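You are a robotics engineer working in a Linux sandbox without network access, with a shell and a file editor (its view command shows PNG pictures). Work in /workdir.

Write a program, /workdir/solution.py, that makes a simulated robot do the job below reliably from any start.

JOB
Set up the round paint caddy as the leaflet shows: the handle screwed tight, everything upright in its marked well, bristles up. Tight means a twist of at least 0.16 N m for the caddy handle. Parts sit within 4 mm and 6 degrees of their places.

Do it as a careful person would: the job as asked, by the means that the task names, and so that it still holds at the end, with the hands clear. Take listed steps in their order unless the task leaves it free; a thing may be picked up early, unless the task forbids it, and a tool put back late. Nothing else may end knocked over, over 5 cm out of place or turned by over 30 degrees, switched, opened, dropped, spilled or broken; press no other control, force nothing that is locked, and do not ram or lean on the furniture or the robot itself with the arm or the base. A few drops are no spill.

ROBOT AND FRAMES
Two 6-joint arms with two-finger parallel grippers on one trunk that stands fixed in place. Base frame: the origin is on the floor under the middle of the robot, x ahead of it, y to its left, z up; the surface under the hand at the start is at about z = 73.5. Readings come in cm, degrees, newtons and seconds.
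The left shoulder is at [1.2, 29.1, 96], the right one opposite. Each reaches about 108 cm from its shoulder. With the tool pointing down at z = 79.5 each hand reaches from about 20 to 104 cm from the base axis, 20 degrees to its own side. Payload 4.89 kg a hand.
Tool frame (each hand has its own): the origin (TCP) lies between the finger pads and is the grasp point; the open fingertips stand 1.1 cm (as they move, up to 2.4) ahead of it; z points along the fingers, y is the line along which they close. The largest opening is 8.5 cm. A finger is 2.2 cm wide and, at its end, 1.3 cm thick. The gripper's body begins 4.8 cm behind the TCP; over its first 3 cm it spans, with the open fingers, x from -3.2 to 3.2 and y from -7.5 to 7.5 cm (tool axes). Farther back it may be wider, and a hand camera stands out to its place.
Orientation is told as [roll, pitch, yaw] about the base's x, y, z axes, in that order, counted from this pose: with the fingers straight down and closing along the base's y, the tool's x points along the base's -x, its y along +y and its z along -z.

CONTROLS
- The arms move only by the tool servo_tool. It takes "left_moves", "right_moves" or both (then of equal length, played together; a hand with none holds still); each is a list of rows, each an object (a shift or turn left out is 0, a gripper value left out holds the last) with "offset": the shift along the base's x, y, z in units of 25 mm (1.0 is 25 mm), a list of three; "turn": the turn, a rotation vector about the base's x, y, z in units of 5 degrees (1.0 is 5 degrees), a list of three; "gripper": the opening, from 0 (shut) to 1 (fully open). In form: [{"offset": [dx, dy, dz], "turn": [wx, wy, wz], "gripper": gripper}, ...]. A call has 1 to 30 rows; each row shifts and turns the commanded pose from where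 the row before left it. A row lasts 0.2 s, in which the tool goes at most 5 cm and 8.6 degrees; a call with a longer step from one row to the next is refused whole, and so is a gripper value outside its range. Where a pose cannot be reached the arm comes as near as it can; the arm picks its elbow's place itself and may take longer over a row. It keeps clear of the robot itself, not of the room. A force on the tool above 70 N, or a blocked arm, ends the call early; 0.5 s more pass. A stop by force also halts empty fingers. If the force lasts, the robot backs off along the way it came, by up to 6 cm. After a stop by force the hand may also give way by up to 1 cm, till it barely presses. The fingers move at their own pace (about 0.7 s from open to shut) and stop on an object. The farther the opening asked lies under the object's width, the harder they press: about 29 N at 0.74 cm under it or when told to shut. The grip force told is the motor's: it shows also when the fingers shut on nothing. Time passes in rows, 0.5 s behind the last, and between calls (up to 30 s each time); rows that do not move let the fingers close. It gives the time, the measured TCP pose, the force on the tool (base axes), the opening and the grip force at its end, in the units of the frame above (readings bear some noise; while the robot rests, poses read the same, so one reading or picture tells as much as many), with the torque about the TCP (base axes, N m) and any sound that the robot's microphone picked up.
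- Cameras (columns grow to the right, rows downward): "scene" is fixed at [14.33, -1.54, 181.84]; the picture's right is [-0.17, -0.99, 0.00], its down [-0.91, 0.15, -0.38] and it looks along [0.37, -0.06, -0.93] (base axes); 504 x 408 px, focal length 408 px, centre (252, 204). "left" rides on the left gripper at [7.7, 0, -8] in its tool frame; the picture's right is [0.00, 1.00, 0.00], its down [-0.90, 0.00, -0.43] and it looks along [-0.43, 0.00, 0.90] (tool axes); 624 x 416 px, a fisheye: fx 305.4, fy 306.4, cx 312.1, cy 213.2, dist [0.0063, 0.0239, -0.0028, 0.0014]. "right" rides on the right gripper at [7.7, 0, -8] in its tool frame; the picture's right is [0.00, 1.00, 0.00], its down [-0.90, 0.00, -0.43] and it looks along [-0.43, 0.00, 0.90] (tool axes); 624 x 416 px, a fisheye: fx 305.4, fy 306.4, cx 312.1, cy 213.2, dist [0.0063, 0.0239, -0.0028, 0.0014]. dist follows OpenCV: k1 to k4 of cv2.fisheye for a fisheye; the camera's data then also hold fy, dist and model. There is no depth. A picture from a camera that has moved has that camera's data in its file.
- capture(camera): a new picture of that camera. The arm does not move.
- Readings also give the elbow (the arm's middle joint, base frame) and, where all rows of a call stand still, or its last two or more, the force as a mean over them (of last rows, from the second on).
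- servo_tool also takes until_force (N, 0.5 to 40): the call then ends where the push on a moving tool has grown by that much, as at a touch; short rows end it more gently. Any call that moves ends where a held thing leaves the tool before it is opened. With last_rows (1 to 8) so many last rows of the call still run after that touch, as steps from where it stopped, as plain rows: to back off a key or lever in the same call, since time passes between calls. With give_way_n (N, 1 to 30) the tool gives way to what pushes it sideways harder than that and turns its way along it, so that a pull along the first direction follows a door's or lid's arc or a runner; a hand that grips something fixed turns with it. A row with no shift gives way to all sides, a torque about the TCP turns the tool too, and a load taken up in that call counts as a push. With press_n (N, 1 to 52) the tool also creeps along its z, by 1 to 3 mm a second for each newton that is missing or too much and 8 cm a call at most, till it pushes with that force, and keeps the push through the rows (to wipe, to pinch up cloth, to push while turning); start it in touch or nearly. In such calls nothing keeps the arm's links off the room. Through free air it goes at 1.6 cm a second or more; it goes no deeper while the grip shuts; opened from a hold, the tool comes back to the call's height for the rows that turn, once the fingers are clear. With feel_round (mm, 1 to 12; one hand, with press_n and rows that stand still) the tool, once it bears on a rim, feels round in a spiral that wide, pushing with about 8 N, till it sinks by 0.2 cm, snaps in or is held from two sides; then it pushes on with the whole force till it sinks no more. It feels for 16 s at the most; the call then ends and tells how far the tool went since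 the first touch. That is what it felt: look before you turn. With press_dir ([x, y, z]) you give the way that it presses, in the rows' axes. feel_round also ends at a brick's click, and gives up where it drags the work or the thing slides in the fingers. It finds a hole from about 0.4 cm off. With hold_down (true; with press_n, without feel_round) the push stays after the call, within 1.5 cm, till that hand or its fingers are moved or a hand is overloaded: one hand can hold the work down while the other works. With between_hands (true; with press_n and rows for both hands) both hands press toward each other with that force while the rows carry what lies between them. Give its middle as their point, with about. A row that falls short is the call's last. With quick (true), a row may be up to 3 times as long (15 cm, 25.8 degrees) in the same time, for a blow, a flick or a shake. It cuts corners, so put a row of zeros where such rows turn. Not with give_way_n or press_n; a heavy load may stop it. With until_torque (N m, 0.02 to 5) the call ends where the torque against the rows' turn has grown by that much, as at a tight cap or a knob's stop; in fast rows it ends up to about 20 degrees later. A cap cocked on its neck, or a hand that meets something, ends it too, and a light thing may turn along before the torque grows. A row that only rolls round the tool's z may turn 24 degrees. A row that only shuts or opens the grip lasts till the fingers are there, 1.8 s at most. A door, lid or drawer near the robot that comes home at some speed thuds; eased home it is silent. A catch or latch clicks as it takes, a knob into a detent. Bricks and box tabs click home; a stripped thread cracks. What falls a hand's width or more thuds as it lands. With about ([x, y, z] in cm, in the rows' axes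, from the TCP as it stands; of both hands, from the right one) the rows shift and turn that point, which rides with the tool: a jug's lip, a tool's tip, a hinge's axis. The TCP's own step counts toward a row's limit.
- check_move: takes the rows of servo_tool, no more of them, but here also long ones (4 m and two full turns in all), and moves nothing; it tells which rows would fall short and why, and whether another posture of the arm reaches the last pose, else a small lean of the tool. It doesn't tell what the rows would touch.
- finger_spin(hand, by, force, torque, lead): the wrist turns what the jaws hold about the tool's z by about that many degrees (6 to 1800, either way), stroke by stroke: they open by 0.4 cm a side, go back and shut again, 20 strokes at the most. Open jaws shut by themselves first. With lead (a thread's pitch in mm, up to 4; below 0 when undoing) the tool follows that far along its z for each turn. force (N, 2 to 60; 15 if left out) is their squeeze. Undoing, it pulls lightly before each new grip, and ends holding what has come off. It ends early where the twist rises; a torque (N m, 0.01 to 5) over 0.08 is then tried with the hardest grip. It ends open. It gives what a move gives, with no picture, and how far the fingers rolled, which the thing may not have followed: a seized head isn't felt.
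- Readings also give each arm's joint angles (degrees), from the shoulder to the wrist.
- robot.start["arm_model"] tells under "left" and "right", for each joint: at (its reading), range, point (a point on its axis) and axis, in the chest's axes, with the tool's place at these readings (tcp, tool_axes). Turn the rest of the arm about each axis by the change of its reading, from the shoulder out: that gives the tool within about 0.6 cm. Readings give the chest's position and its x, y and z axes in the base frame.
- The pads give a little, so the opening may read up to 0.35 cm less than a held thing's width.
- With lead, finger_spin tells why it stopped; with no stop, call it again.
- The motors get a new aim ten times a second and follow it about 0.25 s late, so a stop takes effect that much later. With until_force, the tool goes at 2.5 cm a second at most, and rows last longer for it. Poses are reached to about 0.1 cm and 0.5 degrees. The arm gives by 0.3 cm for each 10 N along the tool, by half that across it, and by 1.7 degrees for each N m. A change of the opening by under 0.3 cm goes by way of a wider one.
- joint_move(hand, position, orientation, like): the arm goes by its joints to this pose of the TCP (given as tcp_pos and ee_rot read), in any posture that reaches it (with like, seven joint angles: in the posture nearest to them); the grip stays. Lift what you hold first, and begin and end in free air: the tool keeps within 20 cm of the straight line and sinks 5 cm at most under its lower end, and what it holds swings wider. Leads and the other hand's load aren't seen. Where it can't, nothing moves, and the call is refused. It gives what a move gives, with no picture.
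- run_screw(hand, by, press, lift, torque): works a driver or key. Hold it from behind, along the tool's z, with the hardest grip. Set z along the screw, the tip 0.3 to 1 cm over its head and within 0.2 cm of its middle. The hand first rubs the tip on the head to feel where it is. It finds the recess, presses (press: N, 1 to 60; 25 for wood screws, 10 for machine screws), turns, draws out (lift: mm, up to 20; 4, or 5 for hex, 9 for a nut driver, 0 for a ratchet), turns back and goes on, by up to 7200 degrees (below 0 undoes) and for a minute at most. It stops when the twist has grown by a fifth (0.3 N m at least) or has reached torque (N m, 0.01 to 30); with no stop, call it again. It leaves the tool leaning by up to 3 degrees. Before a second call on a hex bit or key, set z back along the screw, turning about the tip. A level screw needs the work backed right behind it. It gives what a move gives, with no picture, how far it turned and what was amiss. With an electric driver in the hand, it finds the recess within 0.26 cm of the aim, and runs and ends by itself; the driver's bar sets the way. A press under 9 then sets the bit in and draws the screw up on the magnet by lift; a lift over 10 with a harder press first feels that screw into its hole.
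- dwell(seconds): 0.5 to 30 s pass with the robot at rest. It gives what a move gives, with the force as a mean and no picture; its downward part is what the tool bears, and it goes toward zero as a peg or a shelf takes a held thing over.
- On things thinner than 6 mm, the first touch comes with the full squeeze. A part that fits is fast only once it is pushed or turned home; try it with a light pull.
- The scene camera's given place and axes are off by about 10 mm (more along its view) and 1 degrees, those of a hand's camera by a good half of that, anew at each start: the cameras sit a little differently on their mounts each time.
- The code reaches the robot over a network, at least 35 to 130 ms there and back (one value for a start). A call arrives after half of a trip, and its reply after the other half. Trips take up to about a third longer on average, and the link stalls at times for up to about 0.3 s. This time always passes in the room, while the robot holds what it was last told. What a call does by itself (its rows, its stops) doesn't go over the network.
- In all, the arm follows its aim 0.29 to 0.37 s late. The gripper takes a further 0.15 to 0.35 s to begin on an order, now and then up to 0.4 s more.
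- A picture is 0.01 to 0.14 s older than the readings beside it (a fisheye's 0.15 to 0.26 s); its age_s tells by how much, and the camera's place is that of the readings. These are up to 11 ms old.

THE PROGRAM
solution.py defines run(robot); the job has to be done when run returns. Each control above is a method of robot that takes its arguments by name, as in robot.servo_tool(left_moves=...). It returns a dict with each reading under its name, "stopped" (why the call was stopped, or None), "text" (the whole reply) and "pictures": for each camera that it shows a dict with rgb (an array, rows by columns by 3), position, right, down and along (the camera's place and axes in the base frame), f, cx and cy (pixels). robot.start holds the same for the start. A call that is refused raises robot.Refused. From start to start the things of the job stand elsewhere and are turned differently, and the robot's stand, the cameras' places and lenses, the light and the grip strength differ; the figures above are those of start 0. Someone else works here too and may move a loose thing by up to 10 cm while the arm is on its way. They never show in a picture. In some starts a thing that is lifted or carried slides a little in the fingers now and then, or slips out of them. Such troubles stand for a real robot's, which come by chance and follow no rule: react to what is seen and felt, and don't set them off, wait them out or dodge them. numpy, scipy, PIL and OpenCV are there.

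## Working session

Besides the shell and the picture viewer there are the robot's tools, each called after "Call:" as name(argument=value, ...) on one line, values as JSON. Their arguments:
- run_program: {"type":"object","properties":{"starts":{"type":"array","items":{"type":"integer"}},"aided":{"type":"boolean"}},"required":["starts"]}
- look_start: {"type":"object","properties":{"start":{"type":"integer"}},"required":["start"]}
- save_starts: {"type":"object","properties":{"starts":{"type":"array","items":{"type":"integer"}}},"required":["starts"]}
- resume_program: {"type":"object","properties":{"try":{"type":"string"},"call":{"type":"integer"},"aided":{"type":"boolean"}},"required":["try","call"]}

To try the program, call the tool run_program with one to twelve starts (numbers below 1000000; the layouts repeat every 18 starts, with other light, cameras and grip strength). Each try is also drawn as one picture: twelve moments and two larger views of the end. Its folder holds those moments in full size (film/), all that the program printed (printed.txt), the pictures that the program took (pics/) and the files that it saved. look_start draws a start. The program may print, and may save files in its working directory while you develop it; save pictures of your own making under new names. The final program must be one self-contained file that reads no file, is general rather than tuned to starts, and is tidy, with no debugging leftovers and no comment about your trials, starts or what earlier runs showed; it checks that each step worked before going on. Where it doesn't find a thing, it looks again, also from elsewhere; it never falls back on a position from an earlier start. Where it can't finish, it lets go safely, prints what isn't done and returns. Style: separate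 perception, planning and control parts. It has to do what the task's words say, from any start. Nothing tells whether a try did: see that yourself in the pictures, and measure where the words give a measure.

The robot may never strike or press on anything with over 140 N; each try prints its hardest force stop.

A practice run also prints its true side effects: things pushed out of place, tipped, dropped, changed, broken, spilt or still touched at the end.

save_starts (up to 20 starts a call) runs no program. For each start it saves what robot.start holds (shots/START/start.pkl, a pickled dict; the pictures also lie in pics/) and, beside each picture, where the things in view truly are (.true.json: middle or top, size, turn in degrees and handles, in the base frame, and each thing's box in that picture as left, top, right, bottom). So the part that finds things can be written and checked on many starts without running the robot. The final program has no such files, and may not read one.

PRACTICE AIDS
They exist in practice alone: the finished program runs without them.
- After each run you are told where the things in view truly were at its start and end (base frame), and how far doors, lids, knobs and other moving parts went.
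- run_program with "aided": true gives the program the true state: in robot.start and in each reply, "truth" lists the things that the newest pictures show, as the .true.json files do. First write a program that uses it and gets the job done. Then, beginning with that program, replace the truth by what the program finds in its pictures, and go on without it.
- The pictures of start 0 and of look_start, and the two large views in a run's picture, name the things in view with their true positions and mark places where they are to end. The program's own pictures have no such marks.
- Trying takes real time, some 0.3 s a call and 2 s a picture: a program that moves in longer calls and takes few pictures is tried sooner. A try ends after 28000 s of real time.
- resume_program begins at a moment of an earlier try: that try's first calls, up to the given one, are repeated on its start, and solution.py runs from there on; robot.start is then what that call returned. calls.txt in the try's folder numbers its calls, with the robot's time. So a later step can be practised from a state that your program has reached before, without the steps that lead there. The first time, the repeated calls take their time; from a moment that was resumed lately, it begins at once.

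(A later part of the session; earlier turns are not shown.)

```bash
cd /workdir && cat src/p2a_arm.py src/p2b_plans.py
```

```text
# ======================================================================================
# Planning: what the arms reach, and what they would touch
# ======================================================================================

@dataclass
class Posture:
    """An arm with its elbow up: its joints' places, from the shoulder to the wrist."""
    chain: list
    stretch: float                  # from the shoulder to the forearm's end
    roll: float                     # the last joint
    bend: float                     # the last but one, 0 with the tool square to the elbow's axis
    fold: float                     # the one before, 0 with the wrist's link in line with the forearm

    @property
    def strain(self):
        """How awkward the posture is; infinite if the arm cannot take it."""
        at_trunk = any(joint[0] < 25.0 and joint[2] < 91.0 for joint in self.chain[3:])
        in_range = abs(self.roll) < 166.0 and abs(self.bend) < 68.0 and -174.0 < self.fold < 148.0
        if at_trunk or not in_range or not 26.0 < self.stretch < 81.0:
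            return np.inf
        return (0.5 * max(0.0, self.stretch - 76.0) + 0.2 * max(0.0, 34.0 - self.stretch)
                + (self.roll / 130.0) ** 2 + (self.bend / 55.0) ** 2)


def posture(hand, tool):
    side = SIDE[hand]
    base = BASE_AXIS * (1.0, side, 1.0)
    wrist = tool.place - TOOL_LENGTH * tool.z
    span = max(length((wrist - base)[:2]), WRIST_OFFSET + 0.1)
    ahead = heading(bearing(wrist - base) + side * np.degrees(np.arcsin(WRIST_OFFSET / span)))
    across = cross(Z, ahead)
    link = unit(cross(tool.z, across))
    inward = -side * WRIST_OFFSET * across
    forearm_end = wrist - WRIST_LINK * link - inward
    stretch = float(length(forearm_end - base))
    cosine = (stretch ** 2 + UPPER_ARM ** 2 - FOREARM ** 2) / (2 * stretch * UPPER_ARM)
    elbow = base + UPPER_ARM * turn(-across * np.degrees(np.arccos(np.clip(cosine, -1, 1)))) @ unit(forearm_end - base)
    roll = np.degrees(np.arctan2(cross(link, tool.x) @ tool.z, -link @ tool.x))
    bend = np.degrees(np.arcsin(np.clip(tool.z @ across, -1, 1)))
    fold = np.degrees(np.arctan2(cross(forearm_end - elbow, link) @ across, (forearm_end - elbow) @ link))
    return Posture([base + inward, elbow + inward, elbow, forearm_end, forearm_end + inward, wrist],
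                   stretch, float(roll), float(bend), float(fold))


LINK_RADII = (6.5, 6.5, 5.0, 5.0, 5.0)


def arm_solids(hand, tool, opening):
    """A whole arm as an obstacle."""
    chain = posture(hand, tool).chain
    links = [rod(a - 5.0 * unit(b - a), b + 5.0 * unit(b - a), r) for a, b, r in zip(chain, chain[1:], LINK_RADII)]
    return links + [solid.moved(tool) for solid in hand_solids(opening)]


@lru_cache(maxsize=None)
def hand_points(opening):
    return np.vstack([solid.surface(0.7 if index < 8 else 1.5) for index, solid in enumerate(hand_solids(opening))])


def clearance(hand, tools, opening, obstacles, load=None, enough=4.0):
    """The least room that the arm, the hand and its load (points in the tool's frame) have at these poses."""
    local = hand_points(round(opening, 1))
    if load is not None:
        local = np.vstack([local, load])
    least = enough
    for tool in tools:
        chain = np.array(posture(hand, tool).chain)
        spine = (chain[:-1] + np.linspace(0.0, 1.0, 8)[:, None, None] * np.diff(chain, axis=0)).reshape(-1, 3)
        least = min(least, gap(tool @ local, obstacles, least), gap(spine, obstacles, least + 6.0) - 6.0)
        if least < 0.0:
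            break
    return least


def sweep(hand, start, end, shares=None):
    """Poses on the straight way between two, with the wrist rolling the way that its joint allows."""
    swing = turn_vector(turn_onto(start.z, end.z))
    twist = turn_vector(start.axes.T @ turn(-swing) @ end.axes)[2]
    wanted = posture(hand, start).roll - posture(hand, end).roll
    twist = wanted + wrapped(twist - wanted)
    if shares is None:
        steps = max(length(end.place - start.place) / 2.5, np.hypot(length(swing), twist) / 12.0)
        shares = np.linspace(0.0, 1.0, int(steps) + 2)[1:]
    return [Pose(start.place + s * (end.place - start.place), turn(swing * s) @ start.axes @ turn(Z * twist * s))
            for s in shares]


def strain(hand, *tools):
    return max(posture(hand, tool).strain for tool in tools)


def camera_pose(place, yaw, dip):
    """The tool pose that puts the hand's camera at a place, looking `dip` degrees under the horizon."""
    axes = tool_axes(yaw, 64.5 - dip)
    return Pose(np.array(place) - axes @ CAMERA_IN_TOOL.place, axes)


def parked(hand):
    return Pose((48.0, SIDE[hand] * 52.0, 107.0), FINGERS_DOWN)


@lru_cache(maxsize=None)
def parked_arm(hand):
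    return arm_solids(hand, parked(hand), FULL_OPENING)


def within_reach(hand, tool):
    """The pose, with the wrist leaning toward the shoulder as far as it takes for the arm to reach it."""
    hinge = cross(unit((tool.place - BASE_AXIS * (1.0, SIDE[hand], 1.0)) * (1.0, 1.0, 0.0)), Z)
    leaning = (Pose(tool.place, turn(hinge * lean) @ tool.axes) for lean in (0.0, 10.0, 20.0, 30.0))
    return next((pose for pose in leaning if posture(hand, pose).stretch < 80.5), tool)


ROUTE_ROOM = 1.8


def route(hand, start, goal, opening, obstacles, avoid=(), load=None):
    """The corners of a low, clear way that leads up, across and down, or None if there is none.
    What is to be avoided counts only on the way across."""
    def clear(corners, solids, room):
        tools = [tool for a, b in zip(corners, corners[1:]) for tool in sweep(hand, a, b)]
        return (strain(hand, *tools) < np.inf
                and all(clearance(hand, [tool], opening, solids, load, room + 0.01) > room for tool in tools[::-1]))

    def way_up(end, room, height):
        for back in (0.0 * X, -5.0 * X, -6.0 * end.z, -10.0 * X, -12.0 * end.z, -16.0 * X, 8.0 * Y, -8.0 * Y):
            aside = end.shifted(back)
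            top = within_reach(hand, aside.at_height(max(height, aside.place[2])))
            for corners in ([end, top], [end, aside, top])[:1 + back.any()]:
                if clear([top, top], across, ROUTE_ROOM) and clear(corners, obstacles, room):
                    return corners
        return None

    across = [*obstacles, *avoid]
    rooms = [clearance(hand, [end], opening, obstacles, load, 1.1) * 0.9 - 0.02 for end in (start, goal)]
    ways = []
    for height in np.arange(min(start.place[2], goal.place[2]), 122.0, 2.5):
        if ways and height > min(ways)[0]:
            break
        up, down = (way_up(end, room, height) for end, room in zip((start, goal), rooms))
        if up and down and clear([up[-1], down[-1]], across, ROUTE_ROOM):
            detour = sum(length((way[-1].place - way[0].place)[:2]) + len(way) - 2 for way in (up, down))
            ways.append((height + detour, height, up[1:] + down[::-1]))
    return min(ways)[2] if ways else None


def vantages(hand, target, sights, distance, obstacles):
    """Tool poses from which the hand's camera looks at a target, for those of the sights (yaw and dip)
    that the arm can take and that nothing blocks."""
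    for yaw, dip in sights:
        back = Z * np.sin(np.radians(dip)) - heading(yaw) * np.cos(np.radians(dip))
        tool = camera_pose(target + distance * back, yaw, dip)
        if strain(hand, tool) < 4.0 and clearance(hand, [tool], FULL_OPENING, obstacles) > 2.5:
            if gap(target + back * np.arange(7.0, distance)[:, None], obstacles) > 0.3:
                yield tool


# ======================================================================================
# Planning: grasps and transfers
# ======================================================================================

STANDOFF = 7.0                      # from where the fingers come in, and to where they go back
HOVER = 3.0                         # of a part over its well or the stud
GRIP_HEIGHTS = {                    # where on a part the fingers may take it, the best first
    "handle": (10.4, 9.8), "beaker": (5.7, 4.3), "pot": (5.8, 4.5), "jar": (5.7, 4.7),
    "glitter": (7.3, 6.3), "metallic": (7.3, 6.3),
    "wide chip brush": (12.9,), "narrow chip brush": (12.9,), "round brush": (12.9,),
}
AWKWARD = 6.0                       # a hold that costs more is worth a detour
GIVING_HEIGHTS = (6.0, 4.7, 7.2)         # on a brush's handle, to pass it to the other hand


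@dataclass
class Hold:
    """A hand at a part."""
    hand: str
    part: Part
    pose: Pose                      # the part's
    tool: Pose
    cost: float = 0.0

    @cached_property
    def held(self):
        """The part's pose in the tool's frame once the pads have centred and squared it."""
        loose = self.tool.inverse() @ self.pose
        height = -loose.place @ loose.z
        axis = unit(loose.z * (1.0, 0.0, 1.0))
        wide = loose.y
        if self.part.flat:
            wide = max((Y, -Y, cross(axis, Y), -cross(axis, Y)), key=lambda side: side @ loose.y)
        return Pose((loose @ (Z * height)) * (1.0, 0.0, 1.0) - height * axis, axes_from(axis, wide))

    @cached_property
    def width(self):
        """The part's width between the pads."""
        pads = self.held.inverse() @ np.array([(x, 0.0, z) for x in (-0.8, 0.8) for z in (-1.4, 1.8)])
        heights = np.linspace(pads[:, 2].min(), pads[:, 2].max(), 12)
        on_flats = self.part.flat and abs(self.held.y[1]) < 0.7
        return 2.0 * float((self.part.half_depth if on_flats else self.part.half_width)(heights).max())

    @property
    def opening(self):
        """The opening with which the fingers come and go."""
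        return self.width + (0.9 if self.part.is_brush else 1.6)

    @property
    def load(self):
        """Points of the part's surface in the tool's frame."""
        return self.held @ surface_of(self.part)

    def at(self, pose):
        """The same grasp with the part in another pose."""
        return Hold(self.hand, self.part, pose, pose @ self.held.inverse())


def grasp(hand, part, pose, height, lean, spin):
    """A hold whose fingers meet the part's axis at a height and lean away from it, drawn back as far as it
    takes to keep the fingertips off the table, or None if they would then miss the part."""
    hold = Hold(hand, part, pose, pose @ Pose(Z * height, tool_axes(spin, lean)))
    tool, reach = hold.tool, fingertip_reach(hold.width)
    tips = np.array(list(product((-1.1, 1.1), np.array([-0.5, 0.5]) * hold.opening + (-1.3, 1.3), [reach])))
    back = max((TABLE_Z + 0.02 - (tool @ tips)[:, 2].min()) / max(-tool.z[2], 0.1), 0.0)
    if part.is_brush and lean > 50.0:
        back = max(back, reach - 0.75)
    if back > reach - 0.2:
        return None
    return Hold(hand, part, pose, tool.drawn_back(back), 1.2 / (reach - back) + lean / 40.0 * upright(pose))


def lifted(scene, hold):
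    """The tool's pose with the part just free of what it rests on or in."""
    foot = hold.pose.place
    if length((foot - scene.caddy.place)[:2]) > CADDY_RADIUS or hold.pose.z[2] < 0.8:
        return hold.tool.drawn_back(0.8 / max(-hold.tool.z[2], 0.4))
    return hold.tool.shifted(Z * (CADDY_TOP + STUD_HEIGHT * (hold.part is HANDLE) + HOVER - foot[2]))


def best_hold(scene, holds, limit=np.inf):
    """The hold that suits the arm best and has most room for the fingers' way and the part's, or None."""
    def effort(hold):
        return hold.cost + strain(hold.hand, hold.tool, hold.tool.drawn_back(STANDOFF), lifted(scene, hold))

    best = None
    for cost, hold in sorted(((effort(hold), hold) for hold in holds if hold), key=lambda pair: pair[0]):
        if cost >= limit:
            break
        hand, tool = hold.hand, hold.tool
        things = scene.things([hold.part]) + scene.supports()[:1] + parked_arm(OTHER[hand])
        way_in = [tool.drawn_back(back) for back in np.linspace(0.0, STANDOFF, 5)]
        room = clearance(hand, way_in, hold.opening, things, enough=1.4)
        if room > 0.25:
            room = clearance(hand, sweep(hand, tool, lifted(scene, hold)), hold.width, things, enough=room)
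        cost += 1.3 / max(room, 0.01) - 1.3 / 1.4
        if room > 0.25 and cost < limit and all(clearance(hand, [tool], opening, scene.supports(), enough=1.0) > 0.0
                                                for opening in (hold.width, hold.opening)):
            best, limit = Hold(hand, hold.part, hold.pose, tool, cost), cost
    return best


def pick_options(scene, part, hand, heights, leans):
    """For each height and lean, the best hold on a part where it is."""
    pose, others = scene.loose[part], scene.parts([part])
    spins = [spin for spin in range(0, 360, 2 if part.is_brush else 15) if not part.flat or (spin + 14) % 90 <= 28]
    for (rank, height), lean in product(enumerate(heights), leans):
        holds = [grasp(hand, part, pose, height, lean, spin) for spin in spins
                 if (pose.axes @ tool_axes(spin, lean))[2, 2] < -0.3]
        for hold in filter(None, holds):
            hold.cost += 1.5 * rank + 1.5 * (1.0 + hold.tool.z[2]) + 4.0 * abs(hold.tool.y[2])
            hold.cost += sum(1.5 * same_pose(hold.tool, failed, 2.0) for failed in scene.failed_picks)
            eye = hold.tool.drawn_back(STANDOFF) @ CAMERA_IN_TOOL.place
            hold.cost += 1.5 - gap(np.linspace(eye, pose @ (Z * part.height / 2), 16)[:-2], others, 1.5)
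        hold = best_hold(scene, holds)
        if hold:
            yield hold


def placement(scene, hold, pose, limit=np.inf):
    """The best way to bring a part, held like this, into a pose."""
    return best_hold(scene, [hold.at(pose.spun(spin)) for spin in range(0, 360, 180 if hold.part.flat else 15)], limit)


def seating(scene, hold, limit=np.inf):
    if hold.part is HANDLE and angle_between(hold.held.z, -Z) > 3.0:
        return None                 # it is screwed in about the fingers' direction
    return placement(scene, hold, scene.caddy @ seat_of(hold.part), limit)


def can_carry(scene, start, end):
    hand, part = start.hand, start.part
    obstacles = scene.things([part]) + scene.supports()
    return bool(route(hand, lifted(scene, start), lifted(scene, end), start.width, obstacles, load=start.load))


def plan_direct(scene, part, limit):
    """The hold with which one hand can take a part and seat it, or None."""
    plans = []
    for leans in ((0, 15, 30), (45, 60)):
        for hand in HANDS:
            for pick in pick_options(scene, part, hand, GRIP_HEIGHTS[part.kind], leans):
                place = seating(scene, pick, min([cost + 3.0 for cost, _, _ in plans] + [limit]) - pick.cost)
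                if place:
                    plans.append((pick.cost + place.cost, pick, place))
        for _, pick, place in sorted(plans, key=lambda plan: plan[0]):
            if can_carry(scene, pick, place):
                return pick
    return None


def taking_holds(scene, part, hand):
    """The holds on a brush's head with which a hand can seat it, the best first."""
    seat, holds = scene.caddy @ seat_of(part), []
    for lean in (0, 10, 20, 30, 40, 50):
        hold = seating(scene, grasp(hand, part, seat, GRIP_HEIGHTS[part.kind][0], lean, 90))
        if hold:
            hold.cost += lean / 40.0
            holds.append(hold)
    return sorted(holds, key=lambda hold: hold.cost)


def plan_meeting(scene, giving):
    """Where a brush, held like this, can be passed to the other hand, low over bare table.
    Gives the two holds there, or None."""
    part, giver, taker = giving.part, giving.hand, OTHER[giving.hand]
    obstacles = scene.things([part]) + scene.supports()
    gives = []
    for ahead, aside, height, swing, slope, spin in product(
            (10.0, 17.0), (20.0, 27.0), (88.0, 94.0), (-30, 0, 30, 60), (35, 55), range(0, 360, 30)):
        middle = np.array([scene.corner.place[0] + ahead, scene.caddy.place[1] + SIDE[giver] * aside, height])
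        axis = heading(SIDE[taker] * (90 + swing)) * np.cos(np.radians(slope)) + Z * np.sin(np.radians(slope))
        give = giving.at(Pose(middle - axis * part.height / 2, axes_from(axis, X)).spun(spin))
        if give.tool.z[2] < -0.3:
            give.cost = strain(giver, give.tool) + (height + ahead / 2) / 10.0
            gives += [give] * bool(give.cost < np.inf)
    for taking in taking_holds(scene, part, taker)[:3]:
        crosswise = 0.0 if part.flat else bearing(giving.held.axes[1]) - bearing(taking.held.axes[1]) + 90.0
        pairs = [(give, taking.at(give.pose.spun(crosswise + half))) for give in gives for half in (0.0, 180.0)]
        for give, take in sorted(pairs, key=lambda pair: pair[0].cost + strain(taker, pair[1].tool))[:40]:
            ways = [[hold.tool.drawn_back(back) for back in (0.0, 4.0, STANDOFF + 2.0)] for hold in (give, take)]
            if (strain(giver, *ways[0]) + strain(taker, *ways[1]) < np.inf
                    and clearance(giver, ways[0], give.opening, obstacles, give.load) > 2.5
                    and clearance(taker, ways[1], take.opening, obstacles) > 2.5
                    and clearance(taker, ways[1], take.opening, arm_solids(giver, give.tool, give.opening)) > 1.0
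                    and clearance(giver, ways[0], give.opening, arm_solids(taker, take.tool, take.opening)) > 1.0):
                if can_carry(scene, take, taking):
                    return give, take
                break
    return None


def plan_passing(scene, part, limit):
    """The hold with which one hand can take a brush to pass it to the other, or None."""
    picks = []
    for hand in HANDS:
        for taking in taking_holds(scene, part, OTHER[hand])[:1]:
            if taking.cost < limit:
                options = pick_options(scene, part, hand, GIVING_HEIGHTS, [90])
                picks += [(pick.cost + taking.cost, pick) for pick in options]
    for _, pick in sorted(picks, key=lambda option: option[0])[:4]:
        meeting = plan_meeting(scene, pick)
        if meeting and can_carry(scene, pick, meeting[0]):
            return pick
    return None


def plan_pick(scene, part, limit=AWKWARD):
    """The hold with which to begin, if the part can be seated without being set down on the way."""
    return (plan_passing if part.is_brush else plan_direct)(scene, part, limit)


def resting_poses(scene, part, clear_of=None):
    """Poses for a part on bare table, those with most room and nearest to the caddy's front first.
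    They keep well away from the place `clear_of`."""
    others = scene.things([part]) + scene.supports()[:1] + scene.rails
    spots = scene.corner @ level_grid((10.0 if part.is_brush else 8.0, -100.0), (32.0, -6.0), 2.0, 0.0).reshape(-1, 3)
    if clear_of is not None:
        spots = spots[length(spots - clear_of) > 18.0]
    room = np.min([solid.distance(spots + Z) for solid in others], axis=0)
    merit = 3.0 * np.minimum(room, 11.0) - length(spots - scene.caddy.place + 10.0 * X)
    chosen = []
    for spot in (spots[index] for index in np.argsort(-merit) if room[index] > part.radius + 2.5):
        if len(chosen) < 12 and all(length(spot - other) > 7.0 for other in chosen):
            chosen.append(spot)
            poses = [Pose(spot)] if not part.is_brush else [
                Pose(spot + Z * BRUSH_HALF_THICK - axis * part.height / 2, axes_from(axis, cross(axis, Z)))
                for axis in (-Y, Y)]
            yield from (pose for pose in poses if gap(pose @ surface_of(part), others) > 2.5)


def setting_down(scene, hold, pose):
    """The best way to leave a held part in a resting pose; a brush may have to be let go with its head raised."""
    if not hold.part.is_brush:
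        return placement(scene, hold, pose)
    holds = []
    for slope, spin in product((0.0, 15.0, 30.0), range(0, 360, 30 if hold.part.flat else 6)):
        if hold.part.flat and spin % 180 == 90:
            continue                # on its edge it might stay standing
        laid = hold.at(Pose(pose.place, turn(cross(pose.z, Z) * slope) @ pose.axes).spun(spin))
        lowest = (laid.tool @ np.vstack([hold.load, hand_points(round(hold.opening, 1))]))[:, 2].min()
        laid = hold.at(laid.pose.shifted(Z * (TABLE_Z + 0.1 - lowest)))
        laid.cost = 3.0 * ((laid.pose @ (Z * hold.part.height / 2))[2] - TABLE_Z) + 4.0 * abs(laid.tool.y[2])
        holds.append(laid)
    return best_hold(scene, holds)


def relay_picks(scene, part):
    """All the ways to take a part that is to be set down again, the best first."""
    heights = GIVING_HEIGHTS[:2] + GRIP_HEIGHTS[part.kind] if part.is_brush else GRIP_HEIGHTS[part.kind]
    picks = [pick for hand in HANDS for pick in pick_options(scene, part, hand, heights, range(0, 91, 15))]
    return sorted(picks, key=lambda pick: pick.cost + angle_between(pick.held.z, -Z) / 30.0 * (not part.is_brush))


def plan_relay(scene, part, clear_of=None):
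    """A hold with which a part can be taken, and a pose on the table from which it can be seated, or None."""
    picks = relay_picks(scene, part)[:12]
    for pose in resting_poses(scene, part, clear_of) if picks else ():
        for pick in picks:
            place = setting_down(scene, pick, pose)
            if place and can_carry(scene, pick, place):
                if clear_of is not None or plan_pick(scene.supposing(part, pose), part):
                    return pick, pose
                break
    return None


def plan_clearing(scene, part):
    """The move of a neighbour that stands in the way of a part, or None."""
    middle = scene.middle(part)
    distances = {other: length(scene.middle(other) - middle) for other in set(scene.loose) - scene.missing - {part}}
    neighbours = sorted((other for other in distances if distances[other] < 22.0), key=distances.get)[:4]
    for group in (group for count in (1, 2, 3, 4) for group in combinations(neighbours, count)):
        cleared = scene.without(group)
        if plan_pick(cleared, part) or plan_relay(cleared, part):
            return next(filter(None, (plan_relay(scene, other, middle) for other in group)), None)
    return None


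def plan_transfer(scene, part):
    """The next move toward seating a part: a hold on it or on a neighbour, and the pose to leave that in, or None
    for its seat. Gives None if there is no such move."""
    def straight(limit):
        pick = plan_pick(scene, part, limit)
        return pick and (pick, None)

    return straight(AWKWARD) or plan_relay(scene, part) or straight(100.0) or plan_clearing(scene, part)


def plan_showing(scene, hold):
    """Where to hold a part so that the other hand sees it from the side. Gives the two tool poses."""
    hand, watcher = hold.hand, OTHER[hold.hand]
    obstacles = scene.things([hold.part]) + scene.supports() + [scene.headroom()]
    across = -90.0 * SIDE[watcher]
    for aside, swing, half in product((20.0, 8.0, -4.0), (0.0, -25.0, 25.0), (0.0, 180.0)):
        foot = (scene.corner.place[0] + 9.0, scene.caddy.place[1] + SIDE[hand] * aside, TABLE_Z + TALLEST_VESSEL + 3.0)
        shown = hold.at(Pose(foot).spun(across + swing + half - bearing(hold.held.axes[1])))
        if strain(hand, shown.tool) < 2.5 and clearance(hand, [shown.tool], hold.width, obstacles, hold.load) > 2.0:
            sights = product((across + swing, across + swing - 25.0, across + swing + 25.0), (25.0, 40.0))
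            others = obstacles + arm_solids(hand, shown.tool, hold.width)
            for tool in vantages(watcher, shown.pose @ (Z * 3.0), sights, 24.0, others):
                return shown.tool, tool
    raise Trouble(f"the {hold.part.name} cannot be shown to the other hand")
```

Call:
run_program(starts=[300,301,302,303,304,305])

```text
start 300: the program ran to its end; ended at 913 s after 466 calls; force stops 0; side effects: none; picture: runs/027_start300/film.png
truly, at the start (base frame, cm): round paint caddy middle [66.1, 9.3, 76.3], turned 91.0 degrees; sealed base coat jar middle [52.1, -9.4, 77.2], turned -78.0 degrees; sealed silver glitter bottle middle [52.0, 38.5, 79.3], turned 71.0 degrees; sealed gold glitter bottle middle [64.1, -28.5, 79.3], turned 172.0 degrees; sealed silver metallic bottle middle [62.3, -10.5, 78.6], turned 57.0 degrees; sealed gold metallic bottle middle [48.9, 23.8, 78.6], turned 155.0 degrees; sealed pearl metallic bottle middle [55.6, 50.0, 78.6], turned -49.0 degrees; sealed flake pot middle [61.2, 43.2, 76.8], turned -161.0 degrees; blue mixing beaker middle [64.6, 33.9, 76.3], turned -19.0 degrees; fine detail brush middle [81.9, -16.7, 75.1], turned -3.0 degrees; narrow chip brush middle [77.4, -16.5, 75.1], turned -3.0 degrees; wide chip brush middle [70.6, -16.1, 75.1], turned -3.0 degrees; caddy handle middle [51.5, -19.1, 79.1], turned -65.0 degrees; brush rest middle [75.4, -15.3, 74.3], turned -93.0 degrees; little moon picture middle [74.5, -41.5, 79.8], turned -90.0 degrees; brass knob middle [60.0, -39.5, 74.4], turned 90.0 degrees
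truly, at the end (base frame, cm): round paint caddy middle [66.1, 9.3, 76.3], turned 91.0 degrees; sealed base coat jar middle [64.8, 0.0, 78.4], turned -71.0 degrees; sealed silver glitter bottle middle [70.6, 1.0, 80.5], turned 85.0 degrees; sealed gold glitter bottle middle [74.2, 4.6, 80.5], turned -159.0 degrees; sealed silver metallic bottle middle [75.5, 9.4, 79.8], turned -2.0 degrees; sealed gold metallic bottle middle [74.1, 14.2, 79.8], turned 126.0 degrees; sealed pearl metallic bottle middle [70.5, 17.6, 79.8], turned -77.0 degrees; sealed flake pot middle [65.3, 18.7, 78.0], turned -166.0 degrees; blue mixing beaker middle [59.7, 16.2, 77.5], turned -36.0 degrees; fine detail brush middle [57.0, 11.9, 83.1], turned -134.0 degrees; narrow chip brush middle [56.8, 7.7, 83.1], turned -80.0 degrees; wide chip brush middle [59.3, 2.8, 83.1], turned 133.0 degrees; caddy handle middle [66.1, 9.3, 83.5], turned -28.0 degrees; easel mast middle [59.0, -50.5, 74.2], turned -90.0 degrees; easel base middle [57.5, -64.0, 76.1], turned -90.0 degrees; easel mast middle [59.0, -45.5, 74.2], turned -90.0 degrees
Trying again: the flake pot slipped out of the fingers.
Trying again: the flake pot slipped out of the fingers.
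The caddy is set up.

start 301: the program ran to its end; ended at 1053 s after 543 calls; force stops 0; side effects: none; picture: runs/027_start301/film.png
truly, at the start (base frame, cm): round paint caddy middle [75.6, -4.8, 76.3], turned -93.0 degrees; sealed base coat jar middle [66.3, -24.9, 77.2], turned -173.0 degrees; sealed silver glitter bottle middle [57.9, 10.5, 79.3], turned 13.0 degrees; sealed gold glitter bottle middle [78.6, -46.9, 79.3], turned 128.0 degrees; sealed silver metallic bottle middle [68.8, -32.6, 78.6], turned 124.0 degrees; sealed gold metallic bottle middle [75.1, 31.8, 78.6], turned 95.0 degrees; sealed pearl metallic bottle middle [58.0, 19.2, 78.6], turned 5.0 degrees; sealed flake pot middle [63.9, 20.7, 76.8], turned 172.0 degrees; blue mixing beaker middle [71.7, 15.6, 76.3], turned -157.0 degrees; fine detail brush middle [88.7, -33.1, 75.1], turned 3.0 degrees; narrow chip brush middle [84.2, -33.3, 75.1], turned 3.0 degrees; wide chip brush middle [77.4, -33.6, 75.1], turned 3.0 degrees; caddy handle middle [61.7, -41.6, 79.1], turned 11.0 degrees; brass knob middle [63.0, -54.5, 74.4], turned 90.0 degrees; brass knob middle [70.0, -54.5, 74.4], turned 90.0 degrees; easel mast middle [69.0, -60.5, 74.2], turned -90.0 degrees
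truly, at the end (base frame, cm): round paint caddy middle [75.6, -4.8, 76.3], turned -93.0 degrees; sealed base coat jar middle [77.4, 4.5, 78.4], turned -139.0 degrees; sealed silver glitter bottle middle [71.7, 3.8, 80.5], turned 9.0 degrees; sealed gold glitter bottle middle [67.8, 0.6, 80.5], turned 169.0 degrees; sealed silver metallic bottle middle [66.1, -4.3, 79.8], turned -149.0 degrees; sealed gold metallic bottle middle [67.3, -9.2, 79.8], turned 63.0 degrees; sealed pearl metallic bottle middle [70.8, -12.8, 79.8], turned -45.0 degrees; sealed flake pot middle [75.9, -14.1, 78.0], turned 159.0 degrees; blue mixing beaker middle [81.5, -12.0, 77.5], turned -179.0 degrees; fine detail brush middle [84.5, -7.7, 83.1], turned 131.0 degrees; narrow chip brush middle [85.0, -3.7, 83.1], turned 96.0 degrees; wide chip brush middle [82.8, 1.2, 83.1], turned 130.0 degrees; caddy handle middle [75.6, -4.8, 83.5], turned 48.0 degrees; brass knob middle [63.0, -54.5, 74.4], turned 90.0 degrees; easel mast middle [69.0, -60.5, 74.2], turned -90.0 degrees; brass knob middle [70.0, -54.5, 74.4], turned 90.0 degrees
The caddy is set up.

start 302: the program ran to its end; ended at 986 s after 500 calls; force stops 0; side effects: none; picture: runs/027_start302/film.png
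truly, at the start (base frame, cm): round paint caddy middle [73.1, -0.7, 76.3], turned -92.0 degrees; sealed base coat jar middle [60.5, -19.3, 77.2], turned -94.0 degrees; sealed silver glitter bottle middle [63.5, 30.7, 79.3], turned 118.0 degrees; sealed gold glitter bottle middle [62.5, -37.0, 79.3], turned 5.0 degrees; sealed silver metallic bottle middle [66.3, -29.5, 78.6], turned -8.0 degrees; sealed gold metallic bottle middle [63.8, 46.0, 78.6], turned 150.0 degrees; sealed pearl metallic bottle middle [64.7, 20.0, 78.6], turned -94.0 degrees; sealed flake pot middle [74.7, 17.7, 76.8], turned -24.0 degrees; blue mixing beaker middle [72.5, 32.4, 76.3], turned -91.0 degrees; fine detail brush middle [91.8, -25.3, 75.1], turned 0.0 degrees; narrow chip brush middle [87.3, -25.3, 75.1], turned 0.0 degrees; wide chip brush middle [80.5, -25.2, 75.1], turned 0.0 degrees; caddy handle middle [70.0, -20.0, 79.1], turned 98.0 degrees; brass knob middle [63.0, -49.5, 74.4], turned 90.0 degrees; brass knob middle [70.0, -49.5, 74.4], turned 90.0 degrees; easel mast middle [69.0, -55.5, 74.2], turned -90.0 degrees
truly, at the end (base frame, cm): round paint caddy middle [73.1, -0.7, 76.3], turned -92.0 degrees; sealed base coat jar middle [74.6, 8.5, 78.4], turned -88.0 degrees; sealed silver glitter bottle middle [69.0, 7.8, 80.5], turned 144.0 degrees; sealed gold glitter bottle middle [65.1, 4.4, 80.5], turned 33.0 degrees; sealed silver metallic bottle middle [63.7, -0.5, 79.8], turned 80.0 degrees; sealed gold metallic bottle middle [64.8, -5.3, 79.8], turned 104.0 degrees; sealed pearl metallic bottle middle [68.5, -8.9, 79.8], turned -124.0 degrees; sealed flake pot middle [73.6, -10.1, 78.0], turned 9.0 degrees; blue mixing beaker middle [79.2, -7.9, 77.5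], turned -81.0 degrees; fine detail brush middle [82.0, -3.6, 83.1], turned 42.0 degrees; narrow chip brush middle [82.4, 0.4, 83.1], turned 97.0 degrees; wide chip brush middle [80.1, 5.5, 83.1], turned 131.0 degrees; caddy handle middle [73.1, -0.7, 83.5], turned 114.0 degrees; brass knob middle [63.0, -49.5, 74.4], turned 90.0 degrees; easel mast middle [69.0, -55.5, 74.2], turned -90.0 degrees; easel mast middle [69.0, -60.5, 74.2], turned -90.0 degrees
The caddy is set up.

start 303: the program ran to its end; ended at 980 s after 461 calls; force stops 0; side effects: none; picture: runs/027_start303/film.png
truly, at the start (base frame, cm): round paint caddy middle [78.5, -6.0, 76.3], turned -90.0 degrees; sealed base coat jar middle [67.2, -25.5, 77.2], turned 139.0 degrees; sealed silver glitter bottle middle [68.5, 13.5, 79.3], turned -152.0 degrees; sealed gold glitter bottle middle [68.5, -37.1, 79.3], turned -155.0 degrees; sealed silver metallic bottle middle [82.3, -42.8, 78.6], turned -66.0 degrees; sealed gold metallic bottle middle [78.9, 11.5, 78.6], turned 114.0 degrees; sealed pearl metallic bottle middle [64.9, 25.3, 78.6], turned -91.0 degrees; sealed flake pot middle [72.3, 34.8, 76.8], turned -77.0 degrees; blue mixing beaker middle [77.4, 22.3, 76.3], turned -103.0 degrees; fine detail brush middle [97.0, -32.5, 75.1], turned -12.0 degrees; narrow chip brush middle [92.6, -31.6, 75.1], turned -12.0 degrees; wide chip brush middle [85.9, -30.2, 75.1], turned -12.0 degrees; caddy handle middle [66.6, -43.6, 79.1], turned -72.0 degrees; brass knob middle [68.0, -54.5, 74.4], turned 90.0 degrees; brass knob middle [75.0, -54.5, 74.4], turned 90.0 degrees; easel mast middle [74.0, -60.5, 74.2], turned -90.0 degrees
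truly, at the end (base frame, cm): round paint caddy middle [78.5, -6.0, 76.3], turned -90.0 degrees; sealed base coat jar middle [79.8, 3.4, 78.4], turned 176.0 degrees; sealed silver glitter bottle middle [74.1, 2.4, 80.5], turned -154.0 degrees; sealed gold glitter bottle middle [70.5, -1.1, 80.5], turned -111.0 degrees; sealed silver metallic bottle middle [69.1, -5.9, 79.8], turned 40.0 degrees; sealed gold metallic bottle middle [70.5, -10.8, 79.8], turned 145.0 degrees; sealed pearl metallic bottle middle [74.1, -14.3, 79.8], turned -133.0 degrees; sealed flake pot middle [79.3, -15.3, 78.0], turned -87.0 degrees; blue mixing beaker middle [84.8, -12.9, 77.5], turned -91.0 degrees; fine detail brush middle [87.5, -8.6, 83.1], turned 61.0 degrees; narrow chip brush middle [87.8, -4.5, 83.1], turned 99.0 degrees; wide chip brush middle [85.4, 0.5, 83.1], turned 133.0 degrees; caddy handle middle [78.5, -6.0, 83.5], turned -61.0 degrees; brass knob middle [68.0, -54.5, 74.4], turned 90.0 degrees; easel mast middle [74.0, -60.5, 74.2], turned -90.0 degrees; brass knob middle [75.0, -54.5, 74.4], turned 90.0 degrees
The caddy is set up.

start 304: the program ran to its end; ended at 1139 s after 560 calls; force stops 0; side effects: none; picture: runs/027_start304/film.png
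truly, at the start (base frame, cm): round paint caddy middle [62.2, 3.8, 76.3], turned -92.0 degrees; sealed base coat jar middle [80.5, -1.7, 77.2], turned 93.0 degrees; sealed silver glitter bottle middle [60.9, 22.8, 79.3], turned -33.0 degrees; sealed gold glitter bottle middle [55.1, -24.4, 79.3], turned -176.0 degrees; sealed silver metallic bottle middle [58.8, -36.8, 78.6], turned -12.0 degrees; sealed gold metallic bottle middle [49.6, 21.7, 78.6], turned -85.0 degrees; sealed pearl metallic bottle middle [60.0, 29.4, 78.6], turned -122.0 degrees; sealed flake pot middle [61.8, 41.1, 76.8], turned 153.0 degrees; blue mixing beaker middle [53.4, 37.8, 76.3], turned 39.0 degrees; fine detail brush middle [74.8, -22.8, 75.1], turned -7.0 degrees; narrow chip brush middle [70.3, -22.3, 75.1], turned -7.0 degrees; wide chip brush middle [63.5, -21.5, 75.1], turned -7.0 degrees; caddy handle middle [55.2, -14.7, 79.1], turned -106.0 degrees; leaflet middle [78.3, 42.0, 86.8], turned -88.0 degrees; little moon picture middle [74.5, -46.5, 79.8], turned -90.0 degrees; brush rest middle [68.4, -21.0, 74.3], turned -97.0 degrees
truly, at the end (base frame, cm): round paint caddy middle [62.1, 3.8, 76.3], turned -92.0 degrees; sealed base coat jar middle [63.9, 12.9, 78.4], turned 127.0 degrees; sealed silver glitter bottle middle [58.2, 12.2, 80.5], turned -67.0 degrees; sealed gold glitter bottle middle [54.2, 8.9, 80.5], turned -150.0 degrees; sealed silver metallic bottle middle [52.7, 4.1, 79.8], turned 94.0 degrees; sealed gold metallic bottle middle [53.9, -0.6, 79.8], turned -101.0 degrees; sealed pearl metallic bottle middle [57.3, -4.3, 79.8], turned -122.0 degrees; sealed flake pot middle [62.7, -5.6, 78.0], turned 124.0 degrees; blue mixing beaker middle [68.1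, -3.4, 77.5], turned 3.0 degrees; fine detail brush middle [71.1, 0.7, 83.1], turned 83.0 degrees; narrow chip brush middle [71.5, 4.9, 83.1], turned 97.0 degrees; wide chip brush middle [69.2, 9.9, 83.1], turned -49.0 degrees; caddy handle middle [62.1, 3.8, 83.5], turned -84.0 degrees; brass knob middle [53.0, -44.5, 74.4], turned 90.0 degrees; easel mast middle [59.0, -50.5, 74.2], turned -90.0 degrees; easel mast middle [59.0, -55.5, 74.2], turned -90.0 degrees
Trying again: the fingers did not get hold of the fine brush.
Trying again: the fingers did not get hold of the fine brush.
The caddy is set up.

start 305: the program ran to its end; ended at 1032 s after 498 calls; force stops 0; side effects: none; picture: runs/027_start305/film.png
truly, at the start (base frame, cm): round paint caddy middle [73.5, -11.0, 76.3], turned -90.0 degrees; sealed base coat jar middle [69.8, -35.3, 77.2], turned -69.0 degrees; sealed silver glitter bottle middle [71.4, 30.6, 79.3], turned 135.0 degrees; sealed gold glitter bottle middle [60.8, -34.8, 79.3], turned 90.0 degrees; sealed silver metallic bottle middle [60.0, -50.2, 78.6], turned 138.0 degrees; sealed gold metallic bottle middle [67.5, 7.3, 78.6], turned 127.0 degrees; sealed pearl metallic bottle middle [69.0, 22.7, 78.6], turned -91.0 degrees; sealed flake pot middle [72.9, 16.1, 76.8], turned 15.0 degrees; blue mixing beaker middle [64.0, 16.0, 76.3], turned -160.0 degrees; fine detail brush middle [91.2, -38.0, 75.1], turned -16.0 degrees; narrow chip brush middle [86.9, -36.8, 75.1], turned -16.0 degrees; wide chip brush middle [80.4, -34.9, 75.1], turned -16.0 degrees; caddy handle middle [68.4, -49.4, 79.1], turned -105.0 degrees; brass knob middle [63.0, -59.5, 74.4], turned 90.0 degrees; brass knob middle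 [70.0, -59.5, 74.4], turned 90.0 degrees; easel mast middle [69.0, -65.5, 74.2], turned -90.0 degrees
truly, at the end (base frame, cm): round paint caddy middle [73.5, -11.0, 76.3], turned -90.0 degrees; sealed base coat jar middle [74.7, -1.6, 78.4], turned -17.0 degrees; sealed silver glitter bottle middle [69.1, -2.6, 80.5], turned 148.0 degrees; sealed gold glitter bottle middle [65.4, -6.1, 80.5], turned 104.0 degrees; sealed silver metallic bottle middle [64.0, -10.9, 79.8], turned -99.0 degrees; sealed gold metallic bottle middle [65.4, -15.7, 79.8], turned 113.0 degrees; sealed pearl metallic bottle middle [69.0, -19.3, 79.8], turned -119.0 degrees; sealed flake pot middle [74.2, -20.3, 78.0], turned -70.0 degrees; blue mixing beaker middle [79.7, -17.9, 77.5], turned 177.0 degrees; fine detail brush middle [82.5, -13.6, 83.1], turned -1.0 degrees; narrow chip brush middle [82.8, -9.5, 83.1], turned 99.0 degrees; wide chip brush middle [80.4, -4.6, 83.1], turned 133.0 degrees; caddy handle middle [73.5, -11.0, 83.5], turned -65.0 degrees; brass knob middle [63.0, -59.5, 74.4], turned 90.0 degrees; brass knob middle [70.0, -59.5, 74.4], turned 90.0 degrees; easel mast middle [69.0, -65.5, 74.2], turned -90.0 degrees
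Trying again: the narrow brush slipped out of the fingers.
The caddy is set up.
```

```bash
cd /workdir && ls runs/027_start300 && cat runs/027_start300/printed.txt && tail -5 runs/027_start300/calls.txt | cut -c1-250
```

```text
calls.txt
film
film.png
pics
printed.txt
solution.py
Trying again: the flake pot slipped out of the fingers.
Trying again: the flake pot slipped out of the fingers.
The caddy is set up.
462 900.1 s capture
463 906.3 s servo_tool
464 907.4 s dwell
465 907.5 s capture
466 913.1 s servo_tool
```

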